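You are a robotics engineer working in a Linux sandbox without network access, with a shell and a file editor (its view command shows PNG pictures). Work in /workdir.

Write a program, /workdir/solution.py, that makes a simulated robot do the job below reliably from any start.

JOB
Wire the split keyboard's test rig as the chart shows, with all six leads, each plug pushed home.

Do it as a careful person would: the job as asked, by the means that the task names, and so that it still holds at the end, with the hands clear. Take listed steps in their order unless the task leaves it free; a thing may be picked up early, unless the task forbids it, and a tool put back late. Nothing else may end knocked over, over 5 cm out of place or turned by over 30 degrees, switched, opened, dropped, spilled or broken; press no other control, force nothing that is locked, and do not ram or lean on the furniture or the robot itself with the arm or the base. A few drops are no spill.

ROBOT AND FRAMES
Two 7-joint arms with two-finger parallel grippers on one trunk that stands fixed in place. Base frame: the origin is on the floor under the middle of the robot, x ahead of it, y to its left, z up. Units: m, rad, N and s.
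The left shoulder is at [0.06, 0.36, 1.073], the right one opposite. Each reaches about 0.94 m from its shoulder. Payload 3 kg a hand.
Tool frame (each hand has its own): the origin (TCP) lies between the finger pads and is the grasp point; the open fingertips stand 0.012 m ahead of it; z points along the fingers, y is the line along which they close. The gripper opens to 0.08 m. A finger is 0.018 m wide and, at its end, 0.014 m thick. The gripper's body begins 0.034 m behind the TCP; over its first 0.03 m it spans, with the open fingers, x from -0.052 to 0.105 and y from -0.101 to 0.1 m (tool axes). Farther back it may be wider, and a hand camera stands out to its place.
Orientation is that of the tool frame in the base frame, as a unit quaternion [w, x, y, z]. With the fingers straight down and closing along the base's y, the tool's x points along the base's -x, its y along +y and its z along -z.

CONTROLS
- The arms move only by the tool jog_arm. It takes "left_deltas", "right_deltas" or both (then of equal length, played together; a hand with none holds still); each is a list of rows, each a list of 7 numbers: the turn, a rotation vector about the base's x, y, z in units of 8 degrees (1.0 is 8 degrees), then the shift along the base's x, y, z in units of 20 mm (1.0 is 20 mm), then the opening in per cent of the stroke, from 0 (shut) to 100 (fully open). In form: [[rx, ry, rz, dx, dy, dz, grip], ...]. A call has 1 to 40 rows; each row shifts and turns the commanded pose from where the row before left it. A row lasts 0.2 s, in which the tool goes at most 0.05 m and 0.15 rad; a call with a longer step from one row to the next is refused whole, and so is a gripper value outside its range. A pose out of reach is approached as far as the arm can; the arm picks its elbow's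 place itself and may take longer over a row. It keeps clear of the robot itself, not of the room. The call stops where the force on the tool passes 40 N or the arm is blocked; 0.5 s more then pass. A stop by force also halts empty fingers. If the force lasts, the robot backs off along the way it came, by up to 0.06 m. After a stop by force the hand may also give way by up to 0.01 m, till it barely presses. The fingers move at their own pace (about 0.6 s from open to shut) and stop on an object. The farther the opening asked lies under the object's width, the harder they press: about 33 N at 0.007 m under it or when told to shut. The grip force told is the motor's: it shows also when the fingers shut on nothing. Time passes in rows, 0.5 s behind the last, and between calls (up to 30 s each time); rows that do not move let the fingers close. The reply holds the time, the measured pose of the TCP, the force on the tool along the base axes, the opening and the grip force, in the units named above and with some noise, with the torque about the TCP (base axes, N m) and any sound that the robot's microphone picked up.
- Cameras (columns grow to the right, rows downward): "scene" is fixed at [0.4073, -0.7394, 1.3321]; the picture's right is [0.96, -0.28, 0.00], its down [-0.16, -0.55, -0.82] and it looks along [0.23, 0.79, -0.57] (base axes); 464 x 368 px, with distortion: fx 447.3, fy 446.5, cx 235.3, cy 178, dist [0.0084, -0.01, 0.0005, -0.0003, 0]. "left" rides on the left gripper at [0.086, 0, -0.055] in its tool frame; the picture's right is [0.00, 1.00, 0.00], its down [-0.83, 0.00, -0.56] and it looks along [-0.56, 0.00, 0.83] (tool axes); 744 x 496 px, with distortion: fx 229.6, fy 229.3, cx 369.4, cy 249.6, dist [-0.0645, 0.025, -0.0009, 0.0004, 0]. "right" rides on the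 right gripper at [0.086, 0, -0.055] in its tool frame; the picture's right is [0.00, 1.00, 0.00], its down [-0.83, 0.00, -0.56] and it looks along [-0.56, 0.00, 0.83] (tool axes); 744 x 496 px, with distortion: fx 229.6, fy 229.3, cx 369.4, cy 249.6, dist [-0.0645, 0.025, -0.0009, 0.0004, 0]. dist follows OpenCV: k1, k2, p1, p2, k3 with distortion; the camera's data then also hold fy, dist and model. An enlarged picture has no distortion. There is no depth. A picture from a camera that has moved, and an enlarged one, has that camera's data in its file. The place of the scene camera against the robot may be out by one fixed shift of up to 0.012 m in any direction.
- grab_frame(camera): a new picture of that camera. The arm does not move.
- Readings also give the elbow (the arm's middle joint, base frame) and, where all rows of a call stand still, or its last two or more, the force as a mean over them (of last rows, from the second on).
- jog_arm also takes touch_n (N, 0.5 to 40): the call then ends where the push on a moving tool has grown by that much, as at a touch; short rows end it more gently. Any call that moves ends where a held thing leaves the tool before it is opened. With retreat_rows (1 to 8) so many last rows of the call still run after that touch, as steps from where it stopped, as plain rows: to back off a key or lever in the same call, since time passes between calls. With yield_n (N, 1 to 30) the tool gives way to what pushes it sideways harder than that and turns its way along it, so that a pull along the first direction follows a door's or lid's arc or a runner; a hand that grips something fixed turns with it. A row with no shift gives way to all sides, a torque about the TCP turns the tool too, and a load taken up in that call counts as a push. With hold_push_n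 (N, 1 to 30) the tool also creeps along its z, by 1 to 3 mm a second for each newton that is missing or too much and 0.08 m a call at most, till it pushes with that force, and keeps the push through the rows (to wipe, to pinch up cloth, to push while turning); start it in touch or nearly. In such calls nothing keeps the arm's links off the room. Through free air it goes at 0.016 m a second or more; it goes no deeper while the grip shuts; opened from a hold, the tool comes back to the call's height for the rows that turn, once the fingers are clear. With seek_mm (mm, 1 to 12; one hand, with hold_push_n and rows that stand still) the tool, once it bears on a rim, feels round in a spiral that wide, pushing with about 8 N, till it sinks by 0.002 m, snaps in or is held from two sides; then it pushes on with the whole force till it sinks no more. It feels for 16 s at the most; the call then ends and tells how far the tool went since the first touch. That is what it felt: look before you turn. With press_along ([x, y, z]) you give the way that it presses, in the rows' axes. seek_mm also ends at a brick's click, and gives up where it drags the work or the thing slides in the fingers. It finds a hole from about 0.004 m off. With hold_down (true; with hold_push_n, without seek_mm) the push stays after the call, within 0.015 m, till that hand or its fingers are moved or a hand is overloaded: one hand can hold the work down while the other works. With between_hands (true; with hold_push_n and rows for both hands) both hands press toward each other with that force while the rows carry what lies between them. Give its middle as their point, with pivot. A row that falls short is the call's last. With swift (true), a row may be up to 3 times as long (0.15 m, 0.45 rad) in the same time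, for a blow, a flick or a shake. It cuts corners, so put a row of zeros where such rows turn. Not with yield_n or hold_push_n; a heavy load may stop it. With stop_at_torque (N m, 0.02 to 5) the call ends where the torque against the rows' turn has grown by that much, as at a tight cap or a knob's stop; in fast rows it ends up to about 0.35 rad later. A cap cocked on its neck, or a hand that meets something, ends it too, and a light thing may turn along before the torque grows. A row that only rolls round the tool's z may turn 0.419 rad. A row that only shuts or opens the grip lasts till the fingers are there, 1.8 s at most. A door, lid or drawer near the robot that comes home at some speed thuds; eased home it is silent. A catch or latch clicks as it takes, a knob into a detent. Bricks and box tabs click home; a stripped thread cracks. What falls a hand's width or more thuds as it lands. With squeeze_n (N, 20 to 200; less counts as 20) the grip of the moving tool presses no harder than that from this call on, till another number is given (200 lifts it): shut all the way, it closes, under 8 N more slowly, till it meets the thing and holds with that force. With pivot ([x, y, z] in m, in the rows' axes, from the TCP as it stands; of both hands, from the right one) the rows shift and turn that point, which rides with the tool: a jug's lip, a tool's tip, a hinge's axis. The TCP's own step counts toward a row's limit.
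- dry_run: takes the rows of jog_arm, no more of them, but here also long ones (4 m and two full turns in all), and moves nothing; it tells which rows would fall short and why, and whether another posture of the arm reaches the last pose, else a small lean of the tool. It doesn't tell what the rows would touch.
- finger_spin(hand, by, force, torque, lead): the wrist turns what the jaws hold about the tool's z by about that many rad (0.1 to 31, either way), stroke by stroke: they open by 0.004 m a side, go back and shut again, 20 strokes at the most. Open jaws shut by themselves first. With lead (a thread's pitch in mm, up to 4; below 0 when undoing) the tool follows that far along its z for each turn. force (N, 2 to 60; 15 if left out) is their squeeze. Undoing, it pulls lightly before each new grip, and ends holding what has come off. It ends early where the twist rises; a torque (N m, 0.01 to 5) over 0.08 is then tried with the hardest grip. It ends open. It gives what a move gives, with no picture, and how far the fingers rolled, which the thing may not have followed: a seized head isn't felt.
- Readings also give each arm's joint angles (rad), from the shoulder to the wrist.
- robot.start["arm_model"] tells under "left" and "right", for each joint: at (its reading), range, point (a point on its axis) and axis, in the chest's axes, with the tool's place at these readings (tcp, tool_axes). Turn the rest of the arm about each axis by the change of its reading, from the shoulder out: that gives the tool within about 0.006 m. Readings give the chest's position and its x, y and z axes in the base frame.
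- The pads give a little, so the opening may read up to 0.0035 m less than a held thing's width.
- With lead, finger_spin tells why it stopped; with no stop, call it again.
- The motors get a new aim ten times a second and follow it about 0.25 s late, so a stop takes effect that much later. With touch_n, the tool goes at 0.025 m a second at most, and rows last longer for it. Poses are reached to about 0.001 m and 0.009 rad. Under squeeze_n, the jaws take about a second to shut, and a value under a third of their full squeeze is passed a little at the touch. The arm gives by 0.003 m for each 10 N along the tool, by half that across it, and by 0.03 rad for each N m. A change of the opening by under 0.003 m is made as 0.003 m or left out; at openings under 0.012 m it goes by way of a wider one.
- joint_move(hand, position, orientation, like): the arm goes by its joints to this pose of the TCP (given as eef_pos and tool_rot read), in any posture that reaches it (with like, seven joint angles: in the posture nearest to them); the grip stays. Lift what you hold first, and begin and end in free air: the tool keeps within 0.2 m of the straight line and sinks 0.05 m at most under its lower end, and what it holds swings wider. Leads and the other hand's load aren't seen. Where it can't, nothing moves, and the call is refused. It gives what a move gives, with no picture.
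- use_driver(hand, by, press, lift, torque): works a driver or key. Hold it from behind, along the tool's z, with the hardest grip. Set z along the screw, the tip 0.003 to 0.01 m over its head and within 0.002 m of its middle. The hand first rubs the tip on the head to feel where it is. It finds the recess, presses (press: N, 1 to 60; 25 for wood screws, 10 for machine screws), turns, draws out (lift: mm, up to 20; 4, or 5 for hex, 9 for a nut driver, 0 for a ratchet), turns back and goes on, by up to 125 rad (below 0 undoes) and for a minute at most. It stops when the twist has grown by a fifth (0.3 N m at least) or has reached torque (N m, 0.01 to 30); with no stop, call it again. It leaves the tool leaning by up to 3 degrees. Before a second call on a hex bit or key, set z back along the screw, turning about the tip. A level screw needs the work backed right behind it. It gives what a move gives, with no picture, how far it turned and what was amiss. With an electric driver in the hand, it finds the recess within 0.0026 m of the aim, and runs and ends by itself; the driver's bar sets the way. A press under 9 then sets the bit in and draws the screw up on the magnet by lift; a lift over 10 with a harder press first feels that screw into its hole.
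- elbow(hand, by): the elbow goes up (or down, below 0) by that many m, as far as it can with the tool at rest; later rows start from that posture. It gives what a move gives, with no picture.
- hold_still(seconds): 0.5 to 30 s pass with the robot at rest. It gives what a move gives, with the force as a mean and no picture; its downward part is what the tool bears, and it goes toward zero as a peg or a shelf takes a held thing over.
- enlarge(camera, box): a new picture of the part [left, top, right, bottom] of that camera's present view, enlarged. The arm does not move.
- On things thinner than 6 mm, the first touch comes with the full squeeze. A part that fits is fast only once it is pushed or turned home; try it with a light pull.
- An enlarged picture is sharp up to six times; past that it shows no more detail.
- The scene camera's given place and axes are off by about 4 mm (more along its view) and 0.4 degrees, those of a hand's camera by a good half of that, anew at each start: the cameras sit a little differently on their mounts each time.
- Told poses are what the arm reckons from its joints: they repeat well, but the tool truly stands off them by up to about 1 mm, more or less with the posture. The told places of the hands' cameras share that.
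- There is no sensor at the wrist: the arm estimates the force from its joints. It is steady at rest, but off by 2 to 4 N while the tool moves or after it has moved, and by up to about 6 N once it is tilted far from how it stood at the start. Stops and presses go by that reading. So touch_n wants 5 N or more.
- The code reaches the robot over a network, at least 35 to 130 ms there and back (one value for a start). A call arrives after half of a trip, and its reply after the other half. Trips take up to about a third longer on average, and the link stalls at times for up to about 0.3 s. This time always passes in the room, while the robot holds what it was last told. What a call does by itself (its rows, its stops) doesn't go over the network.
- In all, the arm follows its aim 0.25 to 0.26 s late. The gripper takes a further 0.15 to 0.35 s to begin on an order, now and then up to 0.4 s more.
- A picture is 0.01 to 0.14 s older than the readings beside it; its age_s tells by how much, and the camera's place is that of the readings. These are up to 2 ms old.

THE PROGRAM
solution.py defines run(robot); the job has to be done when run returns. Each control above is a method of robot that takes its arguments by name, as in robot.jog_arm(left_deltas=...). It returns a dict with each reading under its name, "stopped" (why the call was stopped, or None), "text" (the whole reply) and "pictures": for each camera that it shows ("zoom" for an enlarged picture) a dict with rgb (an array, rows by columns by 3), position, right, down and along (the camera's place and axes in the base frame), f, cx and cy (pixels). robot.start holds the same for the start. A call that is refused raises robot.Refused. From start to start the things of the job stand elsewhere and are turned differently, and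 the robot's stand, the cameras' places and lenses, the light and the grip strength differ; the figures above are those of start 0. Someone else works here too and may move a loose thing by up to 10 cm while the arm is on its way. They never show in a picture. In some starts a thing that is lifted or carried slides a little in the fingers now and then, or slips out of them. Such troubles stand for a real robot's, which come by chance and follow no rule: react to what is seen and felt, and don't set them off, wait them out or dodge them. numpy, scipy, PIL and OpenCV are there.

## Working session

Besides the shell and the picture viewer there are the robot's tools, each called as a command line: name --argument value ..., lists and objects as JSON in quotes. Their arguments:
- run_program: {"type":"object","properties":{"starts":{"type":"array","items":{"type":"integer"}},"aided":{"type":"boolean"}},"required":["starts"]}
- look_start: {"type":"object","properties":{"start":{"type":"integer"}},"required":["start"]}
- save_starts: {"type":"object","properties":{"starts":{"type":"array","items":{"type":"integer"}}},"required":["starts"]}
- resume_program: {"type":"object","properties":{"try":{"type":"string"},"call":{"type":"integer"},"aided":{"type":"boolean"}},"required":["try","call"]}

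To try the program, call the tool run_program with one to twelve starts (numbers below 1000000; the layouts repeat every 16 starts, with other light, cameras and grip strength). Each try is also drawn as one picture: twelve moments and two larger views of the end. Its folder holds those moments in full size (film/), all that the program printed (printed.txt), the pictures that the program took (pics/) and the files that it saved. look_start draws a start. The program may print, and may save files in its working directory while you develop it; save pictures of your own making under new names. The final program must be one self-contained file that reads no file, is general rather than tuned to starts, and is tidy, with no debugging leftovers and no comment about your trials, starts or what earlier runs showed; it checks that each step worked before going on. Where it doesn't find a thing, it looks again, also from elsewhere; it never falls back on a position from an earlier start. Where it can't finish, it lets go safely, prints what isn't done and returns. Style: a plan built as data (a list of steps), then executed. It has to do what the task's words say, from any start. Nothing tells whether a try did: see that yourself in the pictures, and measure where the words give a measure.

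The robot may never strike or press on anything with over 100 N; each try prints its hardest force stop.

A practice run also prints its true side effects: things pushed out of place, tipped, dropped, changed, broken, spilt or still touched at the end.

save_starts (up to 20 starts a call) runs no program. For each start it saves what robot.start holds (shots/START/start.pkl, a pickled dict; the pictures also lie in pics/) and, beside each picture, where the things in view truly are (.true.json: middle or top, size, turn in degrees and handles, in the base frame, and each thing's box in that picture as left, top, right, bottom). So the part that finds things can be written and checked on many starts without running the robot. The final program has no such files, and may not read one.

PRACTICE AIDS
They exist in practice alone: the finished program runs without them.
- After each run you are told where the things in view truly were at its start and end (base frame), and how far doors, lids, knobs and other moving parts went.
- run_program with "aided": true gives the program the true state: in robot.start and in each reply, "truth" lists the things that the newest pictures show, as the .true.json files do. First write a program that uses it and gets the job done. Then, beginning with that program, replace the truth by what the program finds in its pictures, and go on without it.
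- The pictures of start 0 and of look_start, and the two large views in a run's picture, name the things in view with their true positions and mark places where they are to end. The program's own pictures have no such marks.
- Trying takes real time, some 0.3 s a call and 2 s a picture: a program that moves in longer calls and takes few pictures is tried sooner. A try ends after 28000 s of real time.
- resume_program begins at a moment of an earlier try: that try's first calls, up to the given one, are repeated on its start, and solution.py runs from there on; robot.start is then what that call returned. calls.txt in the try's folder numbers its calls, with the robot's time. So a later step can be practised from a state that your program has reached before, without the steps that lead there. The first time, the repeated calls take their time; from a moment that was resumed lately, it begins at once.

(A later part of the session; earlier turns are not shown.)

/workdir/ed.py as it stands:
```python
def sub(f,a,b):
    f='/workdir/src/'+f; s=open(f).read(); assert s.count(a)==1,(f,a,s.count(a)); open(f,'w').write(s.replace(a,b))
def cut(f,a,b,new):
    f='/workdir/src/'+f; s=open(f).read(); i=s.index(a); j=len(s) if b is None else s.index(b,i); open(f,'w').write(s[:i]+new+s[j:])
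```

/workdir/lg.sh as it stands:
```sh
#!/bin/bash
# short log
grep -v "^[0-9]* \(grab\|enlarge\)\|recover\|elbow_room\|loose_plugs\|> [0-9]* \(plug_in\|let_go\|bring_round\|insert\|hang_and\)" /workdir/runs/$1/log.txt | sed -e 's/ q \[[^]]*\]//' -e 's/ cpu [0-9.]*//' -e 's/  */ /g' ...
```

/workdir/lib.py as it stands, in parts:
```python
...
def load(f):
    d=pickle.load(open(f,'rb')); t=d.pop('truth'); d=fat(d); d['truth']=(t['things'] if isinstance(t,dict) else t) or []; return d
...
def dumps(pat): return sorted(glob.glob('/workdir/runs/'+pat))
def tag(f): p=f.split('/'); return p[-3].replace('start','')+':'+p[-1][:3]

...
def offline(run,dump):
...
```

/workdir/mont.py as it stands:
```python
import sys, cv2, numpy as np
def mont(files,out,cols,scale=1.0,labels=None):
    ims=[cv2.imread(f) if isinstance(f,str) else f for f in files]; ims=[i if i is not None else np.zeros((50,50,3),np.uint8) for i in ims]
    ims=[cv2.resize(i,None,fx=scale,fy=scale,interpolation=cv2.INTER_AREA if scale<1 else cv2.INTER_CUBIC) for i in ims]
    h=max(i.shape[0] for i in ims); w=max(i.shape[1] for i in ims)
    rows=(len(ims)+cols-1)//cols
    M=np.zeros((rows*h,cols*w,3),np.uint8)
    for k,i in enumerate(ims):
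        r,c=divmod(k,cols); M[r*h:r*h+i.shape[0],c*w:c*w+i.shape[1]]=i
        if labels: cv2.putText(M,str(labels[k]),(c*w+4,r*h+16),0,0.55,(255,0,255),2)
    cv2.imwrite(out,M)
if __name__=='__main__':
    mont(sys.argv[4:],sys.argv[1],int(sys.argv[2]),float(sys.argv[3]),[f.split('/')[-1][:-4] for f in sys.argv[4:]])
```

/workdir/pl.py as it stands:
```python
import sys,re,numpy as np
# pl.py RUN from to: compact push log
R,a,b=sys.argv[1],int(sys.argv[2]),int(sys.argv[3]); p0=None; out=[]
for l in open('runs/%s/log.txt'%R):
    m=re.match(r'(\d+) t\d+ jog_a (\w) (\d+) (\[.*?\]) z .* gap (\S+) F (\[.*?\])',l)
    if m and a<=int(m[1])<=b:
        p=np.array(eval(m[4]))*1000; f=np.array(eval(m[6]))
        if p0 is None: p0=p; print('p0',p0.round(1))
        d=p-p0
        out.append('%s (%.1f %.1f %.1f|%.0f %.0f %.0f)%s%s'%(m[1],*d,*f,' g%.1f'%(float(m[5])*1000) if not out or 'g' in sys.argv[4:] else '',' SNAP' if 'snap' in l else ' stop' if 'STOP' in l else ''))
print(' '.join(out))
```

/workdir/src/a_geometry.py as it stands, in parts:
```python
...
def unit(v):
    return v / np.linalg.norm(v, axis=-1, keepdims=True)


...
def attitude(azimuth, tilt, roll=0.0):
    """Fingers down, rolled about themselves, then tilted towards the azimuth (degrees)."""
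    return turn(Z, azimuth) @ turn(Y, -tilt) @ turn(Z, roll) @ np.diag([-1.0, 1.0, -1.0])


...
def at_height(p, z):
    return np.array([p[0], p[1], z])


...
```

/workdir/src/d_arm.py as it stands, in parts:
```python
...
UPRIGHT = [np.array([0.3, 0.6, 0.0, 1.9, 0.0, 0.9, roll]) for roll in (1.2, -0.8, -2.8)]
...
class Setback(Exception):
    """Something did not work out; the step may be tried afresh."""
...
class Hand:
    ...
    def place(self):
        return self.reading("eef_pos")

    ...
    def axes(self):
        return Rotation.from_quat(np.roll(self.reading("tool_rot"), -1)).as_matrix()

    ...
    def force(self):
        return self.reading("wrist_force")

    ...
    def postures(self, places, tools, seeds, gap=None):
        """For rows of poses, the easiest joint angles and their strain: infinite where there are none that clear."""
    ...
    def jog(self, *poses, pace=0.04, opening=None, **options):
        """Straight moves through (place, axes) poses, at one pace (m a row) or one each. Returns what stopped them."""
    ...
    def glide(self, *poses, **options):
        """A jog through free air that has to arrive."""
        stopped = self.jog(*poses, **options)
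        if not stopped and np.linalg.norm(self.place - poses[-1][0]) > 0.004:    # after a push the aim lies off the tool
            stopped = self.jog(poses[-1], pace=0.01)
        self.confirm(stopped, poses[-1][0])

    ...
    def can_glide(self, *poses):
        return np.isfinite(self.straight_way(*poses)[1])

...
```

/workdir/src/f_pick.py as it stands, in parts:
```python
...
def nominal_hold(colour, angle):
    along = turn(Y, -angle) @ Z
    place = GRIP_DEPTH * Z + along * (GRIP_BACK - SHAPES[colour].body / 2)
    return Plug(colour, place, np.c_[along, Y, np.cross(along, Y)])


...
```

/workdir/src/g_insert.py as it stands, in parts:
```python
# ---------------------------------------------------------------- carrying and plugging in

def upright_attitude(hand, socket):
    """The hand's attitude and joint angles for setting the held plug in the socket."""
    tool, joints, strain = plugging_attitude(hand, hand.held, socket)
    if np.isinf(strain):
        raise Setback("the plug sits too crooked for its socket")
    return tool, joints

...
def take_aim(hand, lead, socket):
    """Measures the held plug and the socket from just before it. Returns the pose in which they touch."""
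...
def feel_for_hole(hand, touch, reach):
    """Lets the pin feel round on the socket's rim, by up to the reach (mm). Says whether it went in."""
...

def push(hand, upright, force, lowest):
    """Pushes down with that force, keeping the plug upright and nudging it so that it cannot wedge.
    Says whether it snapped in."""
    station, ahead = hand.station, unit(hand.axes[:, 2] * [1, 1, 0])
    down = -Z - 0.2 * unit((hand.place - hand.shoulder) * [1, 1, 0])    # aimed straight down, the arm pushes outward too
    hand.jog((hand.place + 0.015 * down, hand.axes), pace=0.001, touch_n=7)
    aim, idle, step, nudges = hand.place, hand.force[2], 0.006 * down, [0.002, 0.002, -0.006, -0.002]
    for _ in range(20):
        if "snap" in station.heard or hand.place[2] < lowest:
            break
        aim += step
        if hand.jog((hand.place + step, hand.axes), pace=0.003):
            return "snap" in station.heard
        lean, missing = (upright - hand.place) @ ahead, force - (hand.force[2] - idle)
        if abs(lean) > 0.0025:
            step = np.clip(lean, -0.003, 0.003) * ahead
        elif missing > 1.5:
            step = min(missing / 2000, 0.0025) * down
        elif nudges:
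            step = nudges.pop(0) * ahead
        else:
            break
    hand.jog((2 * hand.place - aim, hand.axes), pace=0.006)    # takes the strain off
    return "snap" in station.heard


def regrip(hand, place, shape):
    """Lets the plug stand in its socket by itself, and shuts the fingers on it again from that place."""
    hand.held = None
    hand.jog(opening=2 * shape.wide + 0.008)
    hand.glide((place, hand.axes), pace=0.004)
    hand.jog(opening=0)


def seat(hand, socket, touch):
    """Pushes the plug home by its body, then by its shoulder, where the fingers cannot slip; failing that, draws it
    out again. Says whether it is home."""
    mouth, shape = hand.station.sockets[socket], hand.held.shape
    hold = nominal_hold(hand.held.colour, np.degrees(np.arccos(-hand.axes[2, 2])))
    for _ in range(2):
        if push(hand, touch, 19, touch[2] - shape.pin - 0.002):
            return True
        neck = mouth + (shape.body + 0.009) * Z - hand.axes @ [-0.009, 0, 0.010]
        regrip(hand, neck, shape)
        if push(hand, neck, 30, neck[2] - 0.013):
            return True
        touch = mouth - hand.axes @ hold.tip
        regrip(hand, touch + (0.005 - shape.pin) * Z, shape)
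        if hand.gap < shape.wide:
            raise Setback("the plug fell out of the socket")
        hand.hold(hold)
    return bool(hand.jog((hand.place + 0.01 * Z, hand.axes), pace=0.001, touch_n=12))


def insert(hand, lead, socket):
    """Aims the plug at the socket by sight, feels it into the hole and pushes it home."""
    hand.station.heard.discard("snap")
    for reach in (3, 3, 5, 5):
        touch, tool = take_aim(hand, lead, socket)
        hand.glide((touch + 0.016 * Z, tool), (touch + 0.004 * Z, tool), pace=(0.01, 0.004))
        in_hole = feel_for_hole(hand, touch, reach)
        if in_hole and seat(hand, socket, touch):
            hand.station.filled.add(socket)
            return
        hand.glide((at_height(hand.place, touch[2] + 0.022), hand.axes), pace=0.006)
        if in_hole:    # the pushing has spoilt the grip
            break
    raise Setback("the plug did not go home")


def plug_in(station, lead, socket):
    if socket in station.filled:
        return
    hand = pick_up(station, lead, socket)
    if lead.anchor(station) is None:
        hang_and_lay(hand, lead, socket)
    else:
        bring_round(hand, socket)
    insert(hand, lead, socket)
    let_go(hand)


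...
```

View /workdir/view/a.png

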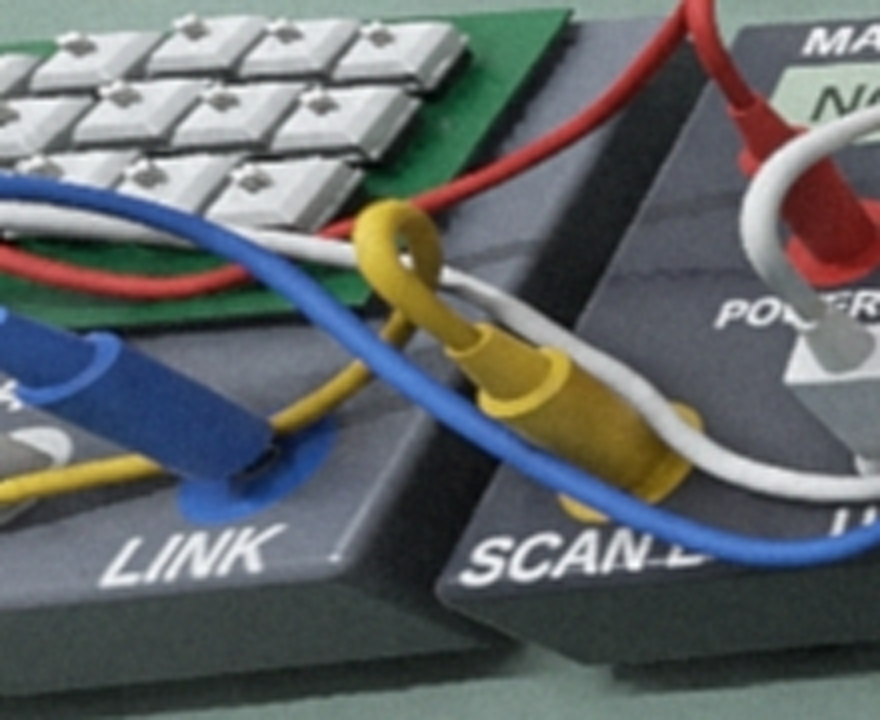

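```bash
cd /workdir && cat > sn2.py <<'P'
import glob,re,sys,numpy as np
rows=[]
for f in sorted(sum((glob.glob('runs/%s/log.txt'%a) for a in sys.argv[1:]),[])):
    L=open(f).read().split('\n'); col='?'; J=[]
    for i,l in enumerate(L):
        if l.startswith('==') and 'plug_in' in l: col=re.search(r'\[\. (\w+)',l)[1]
        j=re.match(r'(\d+) t\d+ jog_a (\w) (\d+) (\[.*?\]) z .* gap (\S+) F (\[.*?\])',l)
        if j: J.append((int(j[1]),eval(j[4])[2]*1000,eval(j[6])[2],'snap' in l,col,'first touch' in l,'T7' in l,float(j[5])))
    for k,j in enumerate(J):
        if j[3] and k+1<len(J):
            rows.append((round(J[k-1][1]-j[1],1),round(J[k-1][1]-J[k+1][1],1),j[4],'F',J[k-1][2],j[2],J[k+1][2],'seek' if j[5] else 'T7' if j[6] else '','neck' if j[7]<0.008 else '',f.split('/')[1],j[0]))
rows.sort()
print(len(rows),np.percentile([r[0] for r in rows],[1,5,25,50,75,95]))
for r in rows[:14]: print(*r)
print([r for r in rows if r[7]])
P
python sn2.py '01[4-8]_*' '024_*'
```

```text
265 [1.664 2.22  4.    4.1   4.3   4.78 ]
0.4 -1.5 blue F 21.7 25.0 5.6  neck 024_start59 491
1.6 1.5 red F 11.6 12.6 -1.3   014_start52 108
1.6 1.5 white F 17.4 17.5 5.0   014_start52 230
1.7 1.5 yellow F 15.6 16.0 4.4   024_start60 334
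1.7 1.5 yellow F 18.7 17.9 5.2   024_start60 303
1.7 1.6 yellow F 5.9 9.5 -0.5   016_start58 403
1.7 1.6 yellow F 19.7 20.2 1.0   016_start63 426
1.8 1.6 yellow F 0.6 10.6 1.8   016_start63 351
1.8 3.0 blue F 25.7 16.6 0.7   016_start53 535
1.9 1.6 white F 20.6 17.6 4.4   016_start53 202
2.0 1.8 white F 13.0 15.7 2.6   024_start59 197
2.0 1.9 yellow F 23.5 23.9 3.7  neck 024_start59 280
2.0 2.1 blue F 15.6 13.7 1.4   016_start54 542
2.2 2.1 white F 8.5 11.6 2.3   016_start54 243
[]
```

```bash
cd /workdir && python pl.py 024_start60 289 304; python pl.py 024_start60 326 335; python pl.py 024_start59 191 198;  python pl.py 024_start59 260 281 g; python pl.py 016_start53 515 536
```

```text
p0 [733.9 -65.1 802.8]
289 (0.0 0.0 0.0|4 -1 2) g9.8 stop 290 (-0.1 0.0 0.0|-1 2 13) 291 (-0.2 0.0 -0.1|1 1 17) 292 (-0.3 0.0 -0.8|-0 1 20) 293 (-0.2 0.0 -0.8|-4 1 20) 294 (0.1 -0.1 -0.9|-9 4 22) 295 (0.1 -0.1 -0.9|-2 1 20) 296 (0.0 -0.1 -1.0|2 0 18) 297 (0.0 0.1 -1.0|2 -1 19) 298 (-0.1 0.1 -1.0|2 -1 21) 299 (-2.3 0.5 -2.5|11 -4 17) 300 (-2.6 0.4 -3.5|11 -4 20) 301 (-2.9 0.4 -3.8|16 -5 18) 302 (-3.0 0.4 -3.8|16 -5 19) 303 (-3.7 0.4 -5.5|14 -4 18) SNAP 304 (-3.2 0.2 -5.3|1 -1 5)
p0 [737.6  81.4 817. ]
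326 (0.0 0.0 0.0|4 -2 3) g9.8 327 (2.6 0.9 -13.4|4 -2 3) stop 328 (2.6 0.8 -13.4|3 -2 3) stop 329 (2.4 0.9 -13.5|2 -1 15) 330 (2.3 0.9 -13.6|8 -3 13) 331 (0.5 0.8 -13.6|10 -3 12) 332 (0.3 0.8 -14.0|9 -2 16) 333 (0.5 0.7 -16.9|9 -4 16) 334 (-0.2 0.8 -18.6|9 -4 16) SNAP 335 (0.3 0.7 -18.4|4 -1 4)
p0 [681.  -59.6 813.1]
192 (0.0 0.0 0.0|1 2 2) g15.1 193 (-0.5 -1.7 -8.9|1 1 2) stop 194 (-0.6 -1.7 -8.9|1 2 1) stop 195 (-0.8 -1.7 -9.0|-2 1 14) 196 (-0.7 -1.4 -11.3|-0 2 13) 197 (-0.9 -1.5 -13.3|1 3 16) SNAP 198 (-0.6 -1.4 -13.1|1 2 3)
p0 [680.6 -15.3 806.8]
260 (0.0 0.0 0.0|-4 0 5) g9.7 stop 261 (-0.2 0.1 -0.1|-5 2 16) g9.7 262 (-0.2 -0.2 -0.7|-7 2 21) g9.7 263 (-0.3 -0.1 -1.1|-6 1 22) g9.7 264 (-0.3 -0.1 -1.2|-6 1 23) g9.7 265 (-0.2 -0.1 -1.4|-6 2 25) g9.7 266 (0.6 0.1 -3.2|-10 3 24) g9.7 267 (1.4 -0.1 -3.5|-13 3 24) g9.7 268 (0.8 0.5 -3.3|2 -0 21) g9.7 269 (0.7 0.5 -3.3|2 -1 24) g9.7 270 (0.3 0.5 -3.4|4 -1 24) g9.7 271 (0.9 0.1 -1.5|-3 3 7) g9.7 272 (0.8 0.1 -1.7|-2 2 2) g19.7 273 (1.9 0.0 16.4|-3 1 3) g19.7 274 (1.7 0.0 16.3|-4 2 4) g5.4 275 (1.4 0.1 16.2|-4 2 4) g5.4 stop 276 (1.6 -0.2 16.2|-4 4 14) g5.4 277 (1.9 -0.2 15.4|-4 1 18) g5.4 278 (2.1 0.0 14.5|-5 -1 21) g5.4 279 (1.6 -0.1 13.4|-4 1 24) g5.4 280 (1.8 0.2 11.4|-4 0 24) g5.4 SNAP 281 (2.2 0.0 11.5|-2 0 4) g5.4
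p0 [779.8  40.4 817. ]
517 (0.0 0.0 0.0|0 1 2) g9.7 518 (0.4 -0.4 -14.2|1 2 3) stop 519 (0.4 -0.4 -14.2|-1 0 3) stop 520 (0.2 -0.4 -14.3|1 -0 10) 521 (0.1 -0.4 -14.4|-1 -2 16) 522 (0.0 -0.4 -14.4|0 -0 18) 523 (-0.1 -0.4 -14.5|-1 -1 21) 524 (-0.1 -0.2 -14.6|4 1 20) 525 (-0.1 -0.2 -14.6|4 1 21) 526 (-0.1 -0.2 -14.6|8 1 20) 527 (-0.2 -0.3 -14.6|10 3 21) 528 (0.1 -0.1 -15.0|-2 -2 25) 529 (1.7 -0.7 -17.1|-3 -1 22) 530 (2.4 -0.3 -17.4|-8 -3 22) 531 (2.9 -0.3 -17.7|-11 -4 24) 532 (2.4 -0.6 -17.8|6 2 18) 533 (2.3 -0.6 -17.9|5 1 22) 534 (2.3 -0.6 -17.9|4 0 26) 535 (1.9 -0.5 -19.7|9 5 17) SNAP 536 (2.3 -0.1 -20.9|0 1 1)
```

```bash
cd /workdir && sed -i 's/^rows.sort()/rows.sort(key=lambda r:r[1]-r[0])/' sn2.py && python sn2.py '01[4-8]_*' '024_*' | head -12
```

```text
265 [1.664 2.22  4.    4.1   4.3   4.78 ]
5.9 2.9 red F 29.7 21.8 5.8  neck 018_start55 83
0.4 -1.5 blue F 21.7 25.0 5.6  neck 024_start59 491
4.3 3.9 white F 24.6 21.9 0.9  neck 018_start57 326
1.9 1.6 white F 20.6 17.6 4.4   016_start53 202
5.3 5.0 yellow F 28.8 20.1 4.1   016_start53 383
4.8 4.6 yellow F 20.1 13.6 1.0   016_start50 700
4.4 4.2 yellow F 18.8 11.3 2.6   016_start53 412
4.0 3.8 red F 11.9 8.0 -0.9   016_start54 69
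4.3 4.1 yellow F 11.1 8.3 -2.1   016_start57 575
3.5 3.3 blue F 8.2 11.7 0.2   016_start57 712
4.2 4.0 red F 14.5 12.2 1.3   016_start63 148
```

```bash
cd /workdir && python pl.py 018_start55 60 86 g; ./lg.sh 018_start55 76 86 120 | grep "^ >"; python - <<'P'
from lib import *
for f in dumps('018_start55/dump/0[89]*.pkl')[:2]+dumps('018_start55/dump/8[12]*.pkl')[-1:]:
    d=load(f); print(tag(f),[(t['centre'],t['tilt']) for t in d['truth'] if t['name']=='red plug'])
P
```

```text
p0 [774.8 -84.7 806. ]
60 (0.0 0.0 0.0|-0 2 -1) g10.7 stop 61 (-0.2 0.0 -0.1|-2 0 9) g10.7 62 (-0.1 0.0 -0.4|-7 -1 11) g10.7 63 (1.1 -0.1 -0.5|-10 -3 11) g10.7 64 (0.8 -0.2 -0.6|2 0 8) g10.7 65 (0.0 -0.5 -0.7|6 1 6) g10.7 66 (0.3 -0.5 -0.5|-0 1 1) g10.7 67 (0.0 -0.4 -1.0|-1 2 -1) g19.7 68 (2.2 -1.6 21.8|-0 2 -3) g19.7 69 (2.3 -1.8 21.7|-0 1 -3) g5.3 70 (2.0 -0.8 22.5|-3 1 0) g2.1 stop 71 (2.5 -0.6 22.0|-2 1 9) g2.1 72 (2.4 -1.0 21.3|-1 1 12) g2.1 73 (2.5 -0.9 20.8|-1 1 16) g2.1 74 (2.6 -0.6 20.1|0 1 19) g2.1 75 (2.8 -1.1 19.6|-0 2 22) g2.1 76 (2.4 -0.9 19.0|0 1 24) g2.1 77 (2.7 -1.3 18.8|0 2 27) g2.1 78 (2.9 -1.1 18.7|1 2 31) g1.9 79 (3.9 -1.4 18.4|-1 2 29) g1.9 80 (6.4 -0.9 17.9|-1 2 30) g1.9 81 (5.7 -1.7 17.9|4 1 30) g1.9 82 (1.1 -2.0 18.0|0 1 30) g1.7 83 (-6.4 -1.3 12.1|-1 2 22) g1.7 SNAP 84 (-5.4 -1.3 15.1|-1 -0 6) g1.7 85 (-5.3 -1.3 15.1|-1 1 -2) g20.8 86 (-145.1 -1.8 110.4|0 2 -3) g20.8
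 > 84 push [right [ 0.7775 -0.0866 0.8277] 30 0.8147] -> True
 > 84 seat [right tester POWER L [ 0.7735 -0.0849 0.8096]] -> True
018_55:089 [([0.782, -0.086, 0.794], 3), ([0.551, 0.048, 0.746], 90), ([0.625, -0.195, 0.746], 90), ([0.623, -0.236, 0.746], 90)]
018_55:095 [([0.782, -0.086, 0.794], 3), ([0.551, 0.048, 0.746], 90), ([0.625, -0.195, 0.746], 90), ([0.623, -0.236, 0.746], 90)]
018_55:825 [([0.783, -0.086, 0.794], 1), ([0.741, 0.111, 0.794], 2), ([0.736, -0.336, 0.794], 1), ([0.783, -0.134, 0.793], 0)]
```

```bash
cd /workdir && python - <<'P'
from ed import *
sub('g_insert.py','''# ---------------------------------------------------------------- carrying and plugging in
''','''# ---------------------------------------------------------------- carrying and plugging in

APPROACHES = (    # the pin's ways to the socket, as (ahead, up); the low ones plough aside a cord that crosses it
    ((0, 0.016), (0, 0.004)),
    ((-0.04, 0.007), (-0.012, 0.003), (0.014, 0.003), (0, 0.003)),
    ((-0.04, 0.05), (0.015, 0.05), (0.015, 0.003), (-0.014, 0.003), (0, 0.003)))

''')
cut('g_insert.py','def push(','def regrip','''def push(hand, upright, force, lowest):
    """Pushes down with that force, keeping the plug upright and nudging it so that it cannot wedge.
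    Says whether it snapped in and stayed down: on a trapped cord it springs back."""
    station, ahead = hand.station, unit(hand.axes[:, 2] * [1, 1, 0])
    down = -Z - 0.2 * unit((hand.place - hand.shoulder) * [1, 1, 0])    # aimed straight down, the arm pushes outward too
    hand.jog((hand.place + 0.015 * down, hand.axes), pace=0.001, touch_n=7)
    aim, idle, step, nudges = hand.place, hand.force[2], 0.006 * down, [0.002, 0.002, -0.006, -0.002]
    for _ in range(20):
        if "snap" in station.heard or hand.place[2] < lowest:
            break
        aim += step
        if hand.jog((hand.place + step, hand.axes), pace=0.003):
            aim = hand.place
            break
        lean, missing = (upright - hand.place) @ ahead, force - (hand.force[2] - idle)
        if abs(lean) > 0.0025:
            step = np.clip(lean, -0.003, 0.003) * ahead
        elif missing > 1.5:
            step = min(missing / 2000, 0.0025) * down
        elif nudges:
            step = nudges.pop(0) * ahead
        else:
            break
    deepest = hand.place[2]
    hand.jog((2 * hand.place - aim, hand.axes), pace=0.006)    # takes the strain off
    snapped = "snap" in station.heard
    station.heard.discard("snap")
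    return snapped and hand.place[2] < deepest + 0.0008


''')
cut('g_insert.py','def seat(','def plug_in','''def seat(hand, socket, touch):
    """Pushes the plug home by its body, then by its shoulder, where the fingers cannot slip. Says whether it is home;
    if it is not, the fingers hold its body afresh."""
    mouth, shape = hand.station.sockets[socket], hand.held.shape
    hold = nominal_hold(hand.held.colour, np.degrees(np.arccos(-hand.axes[2, 2])))
    if push(hand, touch, 19, touch[2] - shape.pin - 0.002):
        return True
    neck = mouth + (shape.body + 0.009) * Z - hand.axes @ [-0.009, 0, 0.010]
    regrip(hand, neck, shape)
    if push(hand, neck, 30, neck[2] - 0.013):
        return True
    regrip(hand, mouth + (0.005 - shape.pin) * Z - hand.axes @ hold.tip, shape)
    if hand.gap < shape.wide:
        raise Setback("the plug fell out of the socket")
    hand.hold(hold)
    return False


def insert(hand, lead, socket):
    """Aims the plug at the socket by sight, feels it into the hole and pushes it home."""
    for attempt, approach in enumerate(2 * APPROACHES):
        touch, tool = take_aim(hand, lead, socket)
        way = [(touch + [ahead, 0, up], tool) for ahead, up in approach]
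        if attempt and not hand.can_glide(*way):
            continue
        hand.station.heard.discard("snap")
        hand.glide(*way, pace=[0.01] + [0.004] * (len(way) - 1))
        if feel_for_hole(hand, touch, 3 if attempt < 2 else 5) and seat(hand, socket, touch):
            hand.station.filled.add(socket)
            return
        hand.glide((at_height(hand.place, touch[2] + 0.022), hand.axes), pace=0.006)
    raise Setback("the plug did not go home")


''')
P
./lg.sh 024_start50 290 420 170 | grep -v "^[0-9]* t[0-9]* j" | cut -c1-210 | head -70
```

```text
== 290 plug_in [. white left USB]
 > 293 find_plug [. white left USB] -> [<white [ 0.6057 -0.0489 0.743 ] az-150 p0.0 r0 q0.97> .]
 > 299 examine [right <white [ 0.6057 -0.0489 0.743 ] az-150 p0.0 r0 q0.97>] -> [<white [ 0.6089 -0.0488 0.7502] az-153 p11.2 r-88 q0.81> .]
 > 303 close_on [right held([-0.5766 0. 6.3495] ang 78.9 q0.00) <white [ 0.6089 -0.0488 0.7502] az-153 p11.2 r-88 q0.81> [ 0.6089 -0.0488 0.7577] M 0.0240 [0.0050 0.0210]
 > 303 grip_for_shifting [right held([-0.5766 0. 6.3495] ang 78.9 q0.00) <white [ 0.6089 -0.0488 0.7502] az-153 p11.2 r-88 q0.81> .] -> True
 > 303 resting_place [right held([-0.5766 0. 6.3495] ang 78.9 q0.00) white <white [ 0.6089 -0.0488 0.7502] az-153 p11.2 r-88 q0.81>] -> [[0.5887 0.1302 0.7385] [ 0.7937 -
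 > 303 free_spot [. right held([-0.5766 0. 6.3495] ang 78.9 q0.00) white [0.5887 0.1302 0.7385] 0.0360 0.1200 <white [ 0.6089 -0.0488 0.7502] az-153 p11.2 r-88 q0.81>] ->
 > 310 lay_down [right white . <white [ 0.6089 -0.0488 0.7502] az-153 p11.2 r-88 q0.81> 0] -> None
 > 315 find_plug [. white left USB] -> [<white [0.5817 0.1337 0.743 ] az150 p0.0 r0 q0.77> .]
 > 321 examine [left <white [0.5817 0.1337 0.743 ] az150 p0.0 r0 q0.77>] -> [<white [0.5898 0.1318 0.7468] az151 p1.0 r-92 q0.81> .]
 > 325 close_on [left held([0.7427 0. 6.858 ] ang 88.9 q0.00) <white [0.5898 0.1318 0.7468] az151 p1.0 r-92 q0.81> [0.5898 0.1318 0.7543] M 0.0240 [0.0050 0.0210] 0.0070]
 > 325 grip_for_shifting [left held([0.7427 0. 6.858 ] ang 88.9 q0.00) <white [0.5898 0.1318 0.7468] az151 p1.0 r-92 q0.81> .] -> True
 > 325 resting_place [left held([0.7427 0. 6.858 ] ang 88.9 q0.00) white <white [0.5898 0.1318 0.7468] az151 p1.0 r-92 q0.81>] -> [[ 0.5887 -0.1498 0.7385] [ 0.7937 -0.00
 > 325 free_spot [. left held([0.7427 0. 6.858 ] ang 88.9 q0.00) white [ 0.5887 -0.1498 0.7385] 0.0360 0.1200 <white [0.5898 0.1318 0.7468] az151 p1.0 r-92 q0.81>] -> [ 0
 > 332 lay_down [left white . <white [0.5898 0.1318 0.7468] az151 p1.0 r-92 q0.81> 0] -> None
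 > 337 find_plug [. white left USB] -> [<white [ 0.5797 -0.1518 0.743 ] az-150 p0.0 r0 q0.98> .]
 > 343 examine [right <white [ 0.5797 -0.1518 0.743 ] az-150 p0.0 r0 q0.98>] -> [<white [ 0.588 -0.1499 0.7483] az-149 p1.0 r-88 q0.81> .]
 > 347 close_on [right held([0.1643 0. 7.2762] ang 89.1 q0.00) <white [ 0.588 -0.1499 0.7483] az-149 p1.0 r-88 q0.81> [ 0.588 -0.1499 0.7558] M 0.0240 [0.0050 0.0210] 0.0
 > 347 grip_for_shifting [right held([0.1643 0. 7.2762] ang 89.1 q0.00) <white [ 0.588 -0.1499 0.7483] az-149 p1.0 r-88 q0.81> .] -> True
 > 347 resting_place [right held([0.1643 0. 7.2762] ang 89.1 q0.00) white <white [ 0.588 -0.1499 0.7483] az-149 p1.0 r-88 q0.81>] -> [[0.5887 0.1302 0.7385] [ 0.7937 -0.0
 > 347 free_spot [. right held([0.1643 0. 7.2762] ang 89.1 q0.00) white [0.5887 0.1302 0.7385] 0.0360 0.1200 <white [ 0.588 -0.1499 0.7483] az-149 p1.0 r-88 q0.81>] -> [0
 > 354 lay_down [right white . <white [ 0.588 -0.1499 0.7483] az-149 p1.0 r-88 q0.81> 0] -> None
 > 359 find_plug [. white left USB] -> [<white [0.5737 0.1298 0.743 ] az110 p0.0 r0 q0.82> .]
 > 365 examine [left <white [0.5737 0.1298 0.743 ] az110 p0.0 r0 q0.82>] -> [<white [0.5755 0.1266 0.748 ] az118 p2.8 r32 q0.66> .]
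 > 373 close_on [left <white [0.5755 0.1266 0.748 ] az118 p2.8 r32 q0.66> [0.5785 0.121 0.7592] M 0.0340 [0.0132 0.0158]] -> False
 > 373 grip_for_plugging [left white left USB <white [0.5755 0.1266 0.748 ] az118 p2.8 r32 q0.66> 0.0275] -> False
 > 377 close_on [left held([-0.5868 -0. 7.9764] ang 87.0 q0.00) <white [0.5755 0.1266 0.748 ] az118 p2.8 r32 q0.66> [0.5755 0.1266 0.7555] M 0.0240 [0.0050 0.0210] 0.0070
 > 377 grip_for_shifting [left held([-0.5868 -0. 7.9764] ang 87.0 q0.00) <white [0.5755 0.1266 0.748 ] az118 p2.8 r32 q0.66> .] -> True
 > 377 resting_place [left held([-0.5868 -0. 7.9764] ang 87.0 q0.00) white <white [0.5755 0.1266 0.748 ] az118 p2.8 r32 q0.66>] -> [[0.5887 0.0902 0.7385] [ 0.7937 -0.009
 > 377 free_spot [. left held([-0.5868 -0. 7.9764] ang 87.0 q0.00) white [0.5887 0.0902 0.7385] 0.0360 0.1200 <white [0.5755 0.1266 0.748 ] az118 p2.8 r32 q0.66>] -> [0.5
 > 384 lay_down [left white . <white [0.5755 0.1266 0.748 ] az118 p2.8 r32 q0.66> 0] -> None
 > 387 find_plug [. white left USB] -> [<white [0.5877 0.1125 0.743 ] az170 p0.0 r0 q0.97> .]
 > 393 examine [left <white [0.5877 0.1125 0.743 ] az170 p0.0 r0 q0.97>] -> [<white [0.5902 0.1108 0.7437] az174 p0.1 r-3 q0.80> .]
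 > 402 close_on [left held([-3.8297 -0. 11.2889] ang 75.0 q0.00) <white [0.5902 0.1108 0.7437] az174 p0.1 r-3 q0.80> [0.5969 0.11 0.7522] M 0.0340 [0.0132 0.0158]] -> Tru
 > 402 grip_for_plugging [left held([-3.8297 -0. 11.2889] ang 75.0 q0.00) white left USB <white [0.5902 0.1108 0.7437] az174 p0.1 r-3 q0.80> 0.0255] -> True
 > 407 sight_held [left held([3.8579 0.777 7.8125] ang 71.5 q0.90)] -> None
 > 408 sight_box [left held([3.8579 0.777 7.8125] ang 71.5 q0.90) left USB] -> True
 !! take_aim the plug sits too crooked for its socket
 > 408 take_aim [left held([3.8579 0.777 7.8125] ang 71.5 q0.90) white left USB] -> None
 !! insert the plug sits too crooked for its socket
 !! plug_in the plug sits too crooked for its socket
 > 408 resting_place [left held([3.8579 0.777 7.8125] ang 71.5 q0.90) white None] -> [[0.5887 0.0902 0.7385] [ 0.7937 -0.0098 0.7785] 0]
 > 413 free_spot [. left held([3.8579 0.777 7.8125] ang 71.5 q0.90) white [0.5887 0.0902 0.7385] 0.0360 0.1200 None] -> [0.5887 0.0997 0.7405]
 > 420 lay_down [left white] -> None
== 420 plug_in [. white left USB]
```

```bash
cd /workdir && awk '$1>=365 && $1<=384 && /^[0-9]+ t/' runs/024_start50/log.txt | sed -e 's/  */ /g' -e 's/STOP.*//' | cut -c1-170; ./lg.sh 024_start50 420 520 170 | grep "examine\|close_on\|grip_for\|resting" | sed -e 's/held([^)]*)//' | cut -c1-190
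```

```text
366 t630 jog_a l 2 [0.5785, 0.1208, 0.8192] z [-0.1 0.19 -0.98] gap 0.0343 F [-0.3, -0.9, -1.0] q [ 1.4 0.91 -1.01 1.95 0.77 0.99 2.05] 
367 t631 jog_a l 3 [0.5788, 0.1215, 0.7775] z [-0.1 0.19 -0.98] gap 0.0343 F [-1.5, 0.4, 0.3] q [ 1.35 0.97 -0.93 1.92 0.82 0.94 2.04] 
368 t633 jog_a l 10 [0.5786, 0.1209, 0.7588] z [-0.1 0.19 -0.98] gap 0.0343 F [-0.4, 0.5, -0.3] q [ 1.32 1. -0.9 1.91 0.84 0.91 2.04] T7
369 t634 jog_a l 1 [0.5786, 0.1209, 0.7588] z [-0.1 0.19 -0.98] gap 0.017 F [-0.5, 0.4, -0.3] q [ 1.32 1. -0.9 1.91 0.84 0.91 2.04] 
370 t636 jog_a l 5 [0.5779, 0.1197, 0.7541] z [-0.1 0.18 -0.98] gap 0.0166 F [-8.0, 0.5, 18.3] q [ 1.32 1. -0.89 1.91 0.85 0.9 2.04] 
371 t638 jog_a l 5 [0.5776, 0.1203, 0.7585] z [-0.1 0.19 -0.98] gap 0.0163 F [-0.8, 0.4, -0.7] q [ 1.32 1. -0.89 1.91 0.83 0.91 2.04] 
372 t639 jog_a l 1 [0.5777, 0.1203, 0.7586] z [-0.1 0.19 -0.98] gap 0.0343 F [-0.7, 0.4, -0.7] q [ 1.32 1. -0.9 1.91 0.83 0.91 2.04] 
373 t640 jog_a l 5 [0.5783, 0.1205, 0.8192] z [-0.1 0.18 -0.98] gap 0.0343 F [-1.2, 0.0, 0.6] q [ 1.4 0.91 -1.01 1.95 0.77 0.99 2.06] 
374 t641 jog_a l 2 [0.5764, 0.1267, 0.8158] z [ 0. 0. -1.] gap 0.0244 F [-0.7, 0.2, 0.5] q [ 1.37 0.79 -0.95 2.08 0.96 0.78 1.88] 
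375 t643 jog_a l 3 [0.5761, 0.1279, 0.7732] z [-0.01 -0. -1. ] gap 0.0244 F [-0.2, -0.9, -1.2] q [ 1.31 0.87 -0.87 2.05 1.04 0.75 1.83] 
376 t645 jog_a l 10 [0.575, 0.1256, 0.7559] z [ 0. 0. -1.] gap 0.0244 F [0.1, -0.5, -0.4] q [ 1.29 0.91 -0.83 2.03 1.07 0.72 1.83] T7
377 t646 jog_a l 1 [0.575, 0.1256, 0.756] z [ 0. 0. -1.] gap 0.017 F [0.0, -0.6, -0.3] q [ 1.29 0.9 -0.83 2.03 1.07 0.72 1.83] 
378 t648 jog_a l 5 [0.5747, 0.1257, 0.8479] z [ 0. 0. -1.] gap 0.017 F [-0.9, 0.6, -1.0] q [ 1.43 0.74 -1.02 2.1 0.9 0.82 1.91] 
379 t649 jog_a l 2 [0.589, 0.1073, 0.8485] z [ 0. 0. -1.] gap 0.017 F [-1.3, 0.0, -1.0] q [ 1.4 0.78 -1. 2.02 0.89 0.86 1.95] 
380 t657 joint l 0 [0.5897, 0.1068, 0.8485] z [-0. 0. -1.] gap 0.017 F [-0.3, -0.2, -0.5] q [ 0.34 0.45 0.11 2.08 -0.08 0.62 -3.16] heard: pop
381 t658 jog_a l 5 [0.5884, 0.1069, 0.7819] z [-0. 0. -1.] gap 0.017 F [-1.0, -1.0, -0.2] q [ 0.34 0.6 0.1 2.06 -0.12 0.5 -3.14] 
382 t661 jog_a l 9 [0.5893, 0.1071, 0.7562] z [ 0. 0. -1.] gap 0.017 F [-1.5, -1.0, -1.2] q [ 0.35 0.66 0.09 2.04 -0.14 0.45 -3.11] T7
383 t662 jog_a l 1 [0.5893, 0.1071, 0.7563] z [ 0. 0. -1.] gap 0.0269 F [-1.5, -1.0, -1.1] q [ 0.35 0.66 0.09 2.04 -0.14 0.45 -3.11] 
384 t663 jog_a l 5 [0.5887, 0.1076, 0.8392] z [ 0. 0. -1.] gap 0.0269 F [-0.5, 0.5, -1.8] q [ 0.34 0.47 0.11 2.09 -0.1 0.59 -3.14] 
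 > 429 examine [left <white [0.5897 0.1153 0.743 ] az-170 p0.0 r0 q0.98>] -> [<white [0.5918 0.1147 0.743 ] az-169 p0.3 r-2 q0.79> .]
 > 433 close_on [left  <white [0.5918 0.1147 0.743 ] az-169 p0.3 r-2 q0.79> [0.5918 0.1147 0.754 ] M 0.0240 [0.0050 0.0210] 0.00
 > 433 grip_for_shifting [left  <white [0.5918 0.1147 0.743 ] az-169 p0.3 r-2 q0.79> .] -> True
 > 433 resting_place [left  white <white [0.5918 0.1147 0.743 ] az-169 p0.3 r-2 q0.79>] -> [[0.5887 0.0902 0.7385] [ 0.7937 -0.0
 > 449 examine [left <white [0.5757 0.1083 0.743 ] az180 p0.0 r0 q0.96>] -> [<white [0.5793 0.1069 0.7439] az-180 p-0.0 r-2 q0.81> .]
 > 453 close_on [left  <white [0.5793 0.1069 0.7439] az-180 p-0.0 r-2 q0.81> [0.5793 0.1069 0.754 ] M 0.0240 [0.0050 0.0210] 0.0
 > 453 grip_for_shifting [left  <white [0.5793 0.1069 0.7439] az-180 p-0.0 r-2 q0.81> .] -> True
 > 453 resting_place [left  white <white [0.5793 0.1069 0.7439] az-180 p-0.0 r-2 q0.81>] -> [[0.5887 0.0902 0.7385] [ 0.7937 -0.
 > 469 examine [left <white [0.5837 0.1055 0.743 ] az170 p0.0 r0 q0.97>] -> [<white [0.5868 0.1037 0.7433] az172 p0.1 r-3 q0.79> .]
 > 480 close_on [left <white [0.5868 0.1037 0.7433] az172 p0.1 r-3 q0.79> [0.5934 0.1028 0.752 ] M 0.0240 [0.0132 0.0158]] -> False
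 > 480 grip_for_plugging [left white left USB <white [0.5868 0.1037 0.7433] az172 p0.1 r-3 q0.79> 0.0035] -> False
 > 491 close_on [left <white [0.5868 0.1037 0.7433] az172 p0.1 r-3 q0.79> [0.5868 0.1037 0.754 ] M 0.0240 [0.0050 0.0210] 0.0037] -> False
 > 502 close_on [left <white [0.5868 0.1037 0.7433] az172 p0.1 r-3 q0.79> [0.5987 0.1021 0.754 ] M 0.0240 [0.0050 0.0210] 0.0037] -> False
 > 513 close_on [left <white [0.5868 0.1037 0.7433] az172 p0.1 r-3 q0.79> [0.5749 0.1053 0.754 ] M 0.0240 [0.0050 0.0210] 0.0037] -> False
```

```bash
cd /workdir && cat > t43.py <<'P'
from lib import *
import re
st,d=offline('024_start59','447_find_plug')
for n,h in st.hands.items():
    print(n,h.kinematics.range[6])
    for y in (0.2,0,-0.2):
        az=np.arange(-180,180,30); T=np.array([attitude(a,10) for a in az])
        j,s=h.postures(np.tile([0.55,y,0.80],(len(az),1)),T,UPRIGHT,0.02)
        print('  ',y,' '.join('%d:%.1f%s'%(a,q,'' if np.isfinite(x) else 'X') for a,q,x in zip(az,j[:,6],s)))
Q=[]
for f in glob.glob('runs/01[4-8]*/log.txt')+glob.glob('runs/024*/log.txt'):
    L=open(f).read().split('\n'); q=None; g=None
    for l in L:
        m=re.search(r' q \[(.*?)\]',l)
        if m: q=float(m[1].split()[6])
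        if 'grip_for_plugging' in l and '-> True' in l: g=(q,re.search(r'az(-?\d+)',l)[1],l.split()[3],f.split('/')[1],l.split()[1])
        if ' bring_round ' in l and '>' in l[:4]: Q.append(g)
Q.sort(reverse=True); print(len(Q)); [print(x) for x in Q[:10]]
P
python t43.py
```

```text
left [-3.6477  2.0769]
   0.2 -180:-2.9 -150:-2.5 -120:-2.1 -90:-1.8 -60:-1.3 -30:-0.4 0:0.7 30:1.2 60:1.6 90:1.7 120:-3.3 150:-3.2
   0 -180:-2.6 -150:-2.2 -120:-1.8 -90:-1.3 -60:-0.5 -30:0.0 0:1.0 30:1.4 60:1.6 90:1.8 120:-3.3 150:-3.0
   -0.2 -180:-2.3 -150:-1.9 -120:-1.4 -90:-1.0 -60:-0.2 -30:0.3 0:1.1 30:1.6 60:1.8 90:-3.5 120:-3.3 150:-2.8
right [-3.6477  2.0769]
   0.2 -180:-2.3 -150:-2.8 -120:-3.3 -90:-3.5 -60:1.8 -30:1.6 0:1.1 30:0.3 60:-0.2 90:-1.0 120:-1.4 150:-1.9
   0 -180:-2.6 -150:-3.0 -120:-3.3 -90:1.8 -60:1.6 -30:1.4 0:1.0 30:0.0 60:-0.5 90:-1.3 120:-1.8 150:-2.2
   -0.2 -180:-2.9 -150:-3.3 -120:-3.3 -90:1.7 -60:1.6 -30:1.2 0:0.7 30:-0.4 60:-1.3 90:-1.8 120:-2.1 150:-2.5
136
(1.93, '-118', '[right', '024_start64', '398')
(1.69, '-120', '[right', '014_start44', '191')
(1.58, '-131', '[right', '024_start60', '182')
(-1.91, '-145', '[left', '024_start50', '770')
(-1.94, '139', '[right', '016_start54', '106')
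(-2.08, '156', '[right', '016_start63', '102')
(-2.18, '162', '[right', '018_start55', '99')
(-2.2, '162', '[right', '016_start55', '79')
(-2.22, '-164', '[left', '016_start57', '165')
(-2.24, '-165', '[left', '018_start57', '216')
```

```bash
cd /workdir && ./lg.sh 024_start61 163 168 150| grep -v "^ >"; ./lg.sh 024_start65 114 119 150 | grep -v "^ >"; echo; grep -h -B3 "thud" runs/01[0-8]*/log.txt runs/024*/log.txt | grep "^[0-9]* t" | sed -e 's/ q \[[^]]*\]//' -e 's/ z \[[^]]*\]//' -e 's/ F \[[^]]*\]//' -e 's/STOP stopped in//' | grep -B1 thud | cut -c1-150
```

```text
163 t320 jog_a r 2 [0.5897, -0.2037, 0.8139] z [-0.26 -0.08 -0.96] gap 0.0304 F [2.8, -0.7, 0.1] 
164 t321 jog_a r 3 [0.5903, -0.2027, 0.7733] z [-0.26 -0.08 -0.96] gap 0.0304 F [-0.8, 1.6, -0.7] 
165 t324 jog_a r 10 [0.5903, -0.2028, 0.7543] z [-0.26 -0.08 -0.96] gap 0.0304 F [0.2, 2.1, 0.6] T7
166 t325 jog_a r 1 [0.5903, -0.2038, 0.7544] z [-0.27 -0.08 -0.96] gap 0.0163 F [-0.4, 1.2, -0.1] STOP: the force on the tool passed its limit at 40 N
167 t326 jog_a r 1 [0.5901, -0.2038, 0.7544] z [-0.27 -0.08 -0.96] gap 0.0304 F [-0.5, 1.3, -0.1] 
168 t327 jog_a r 5 [0.5901, -0.2033, 0.8147] z [-0.26 -0.08 -0.96] gap 0.0304 F [0.5, 0.0, -3.4] 
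114 t219 jog_a l 3 [0.6648, -0.0672, 0.813] z [ 0.43 -0.03 -0.9 ] gap 0.0299 F [0.2, 1.7, 1.8] 
115 t220 jog_a l 3 [0.6643, -0.0664, 0.7714] z [ 0.43 -0.03 -0.9 ] gap 0.0299 F [0.8, -0.1, 2.7] 
116 t223 jog_a l 10 [0.6652, -0.0672, 0.7547] z [ 0.43 -0.04 -0.9 ] gap 0.03 F [1.0, 2.1, 6.3] T7
117 t224 jog_a l 1 [0.6657, -0.0679, 0.7547] z [ 0.43 -0.04 -0.9 ] gap 0.0108 F [-0.3, 2.1, 2.5] STOP: the force on the tool passed its limit at 40 N 
118 t225 jog_a l 3 [0.6657, -0.0674, 0.7841] z [ 0.43 -0.04 -0.9 ] gap 0.0108 F [1.1, -0.4, 0.0] 
119 t229 jog_a l 16 [0.5905, -0.0655, 1.1592] z [ 0.43 -0.04 -0.9 ] gap 0.0108 F [1.6, -0.5, -0.2] 

316 t550 joint r 0 [0.3699, -0.5002, 0.9701] gap 0.0251  heard: thud
429 t836 jog_a r 19 [0.5906, -0.142, 1.1585] gap 0.0097  heard: pop
432 t842 joint r 0 [0.5294, -0.1509, 1.1606] gap 0.0093  heard: thud, thud
861 t1341 jog_a r 1 [0.7076, 0.0088, 0.7549] gap 0.0097  
862 t1346 jog_a r 19 [0.594, -0.039, 1.1578] gap 0.0097   heard: thud
--
341 t606 jog_a l 8 [0.5744, 0.0722, 0.8496] gap 0.0151  
342 t608 jog_a l 8 [0.5745, 0.0722, 0.8196] gap 0.0151   heard: thud
232 t407 jog_a l 11 [0.6234, -0.0528, 0.9288] gap 0.0108  
233 t408 jog_a l 1 [0.6234, -0.0527, 0.9289] gap 0.0207   heard: thud
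223 t416 jog_a r 3 [0.6906, -0.0983, 0.7828] gap 0.0154  
224 t418 jog_a r 16 [0.6449, -0.0902, 0.9288] gap 0.0  row 8 (right hand): the held thing left the tool; the commanded pose is now the measured one  h
348 t629 joint r 0 [0.4798, -0.1701, 1.1597] gap 0.0095  
349 t631 joint r 0 [0.5276, -0.2235, 1.2043] gap 0.0 STOP stopped (right hand): the held thing left the tool; the commanded pose is now the measured o
```

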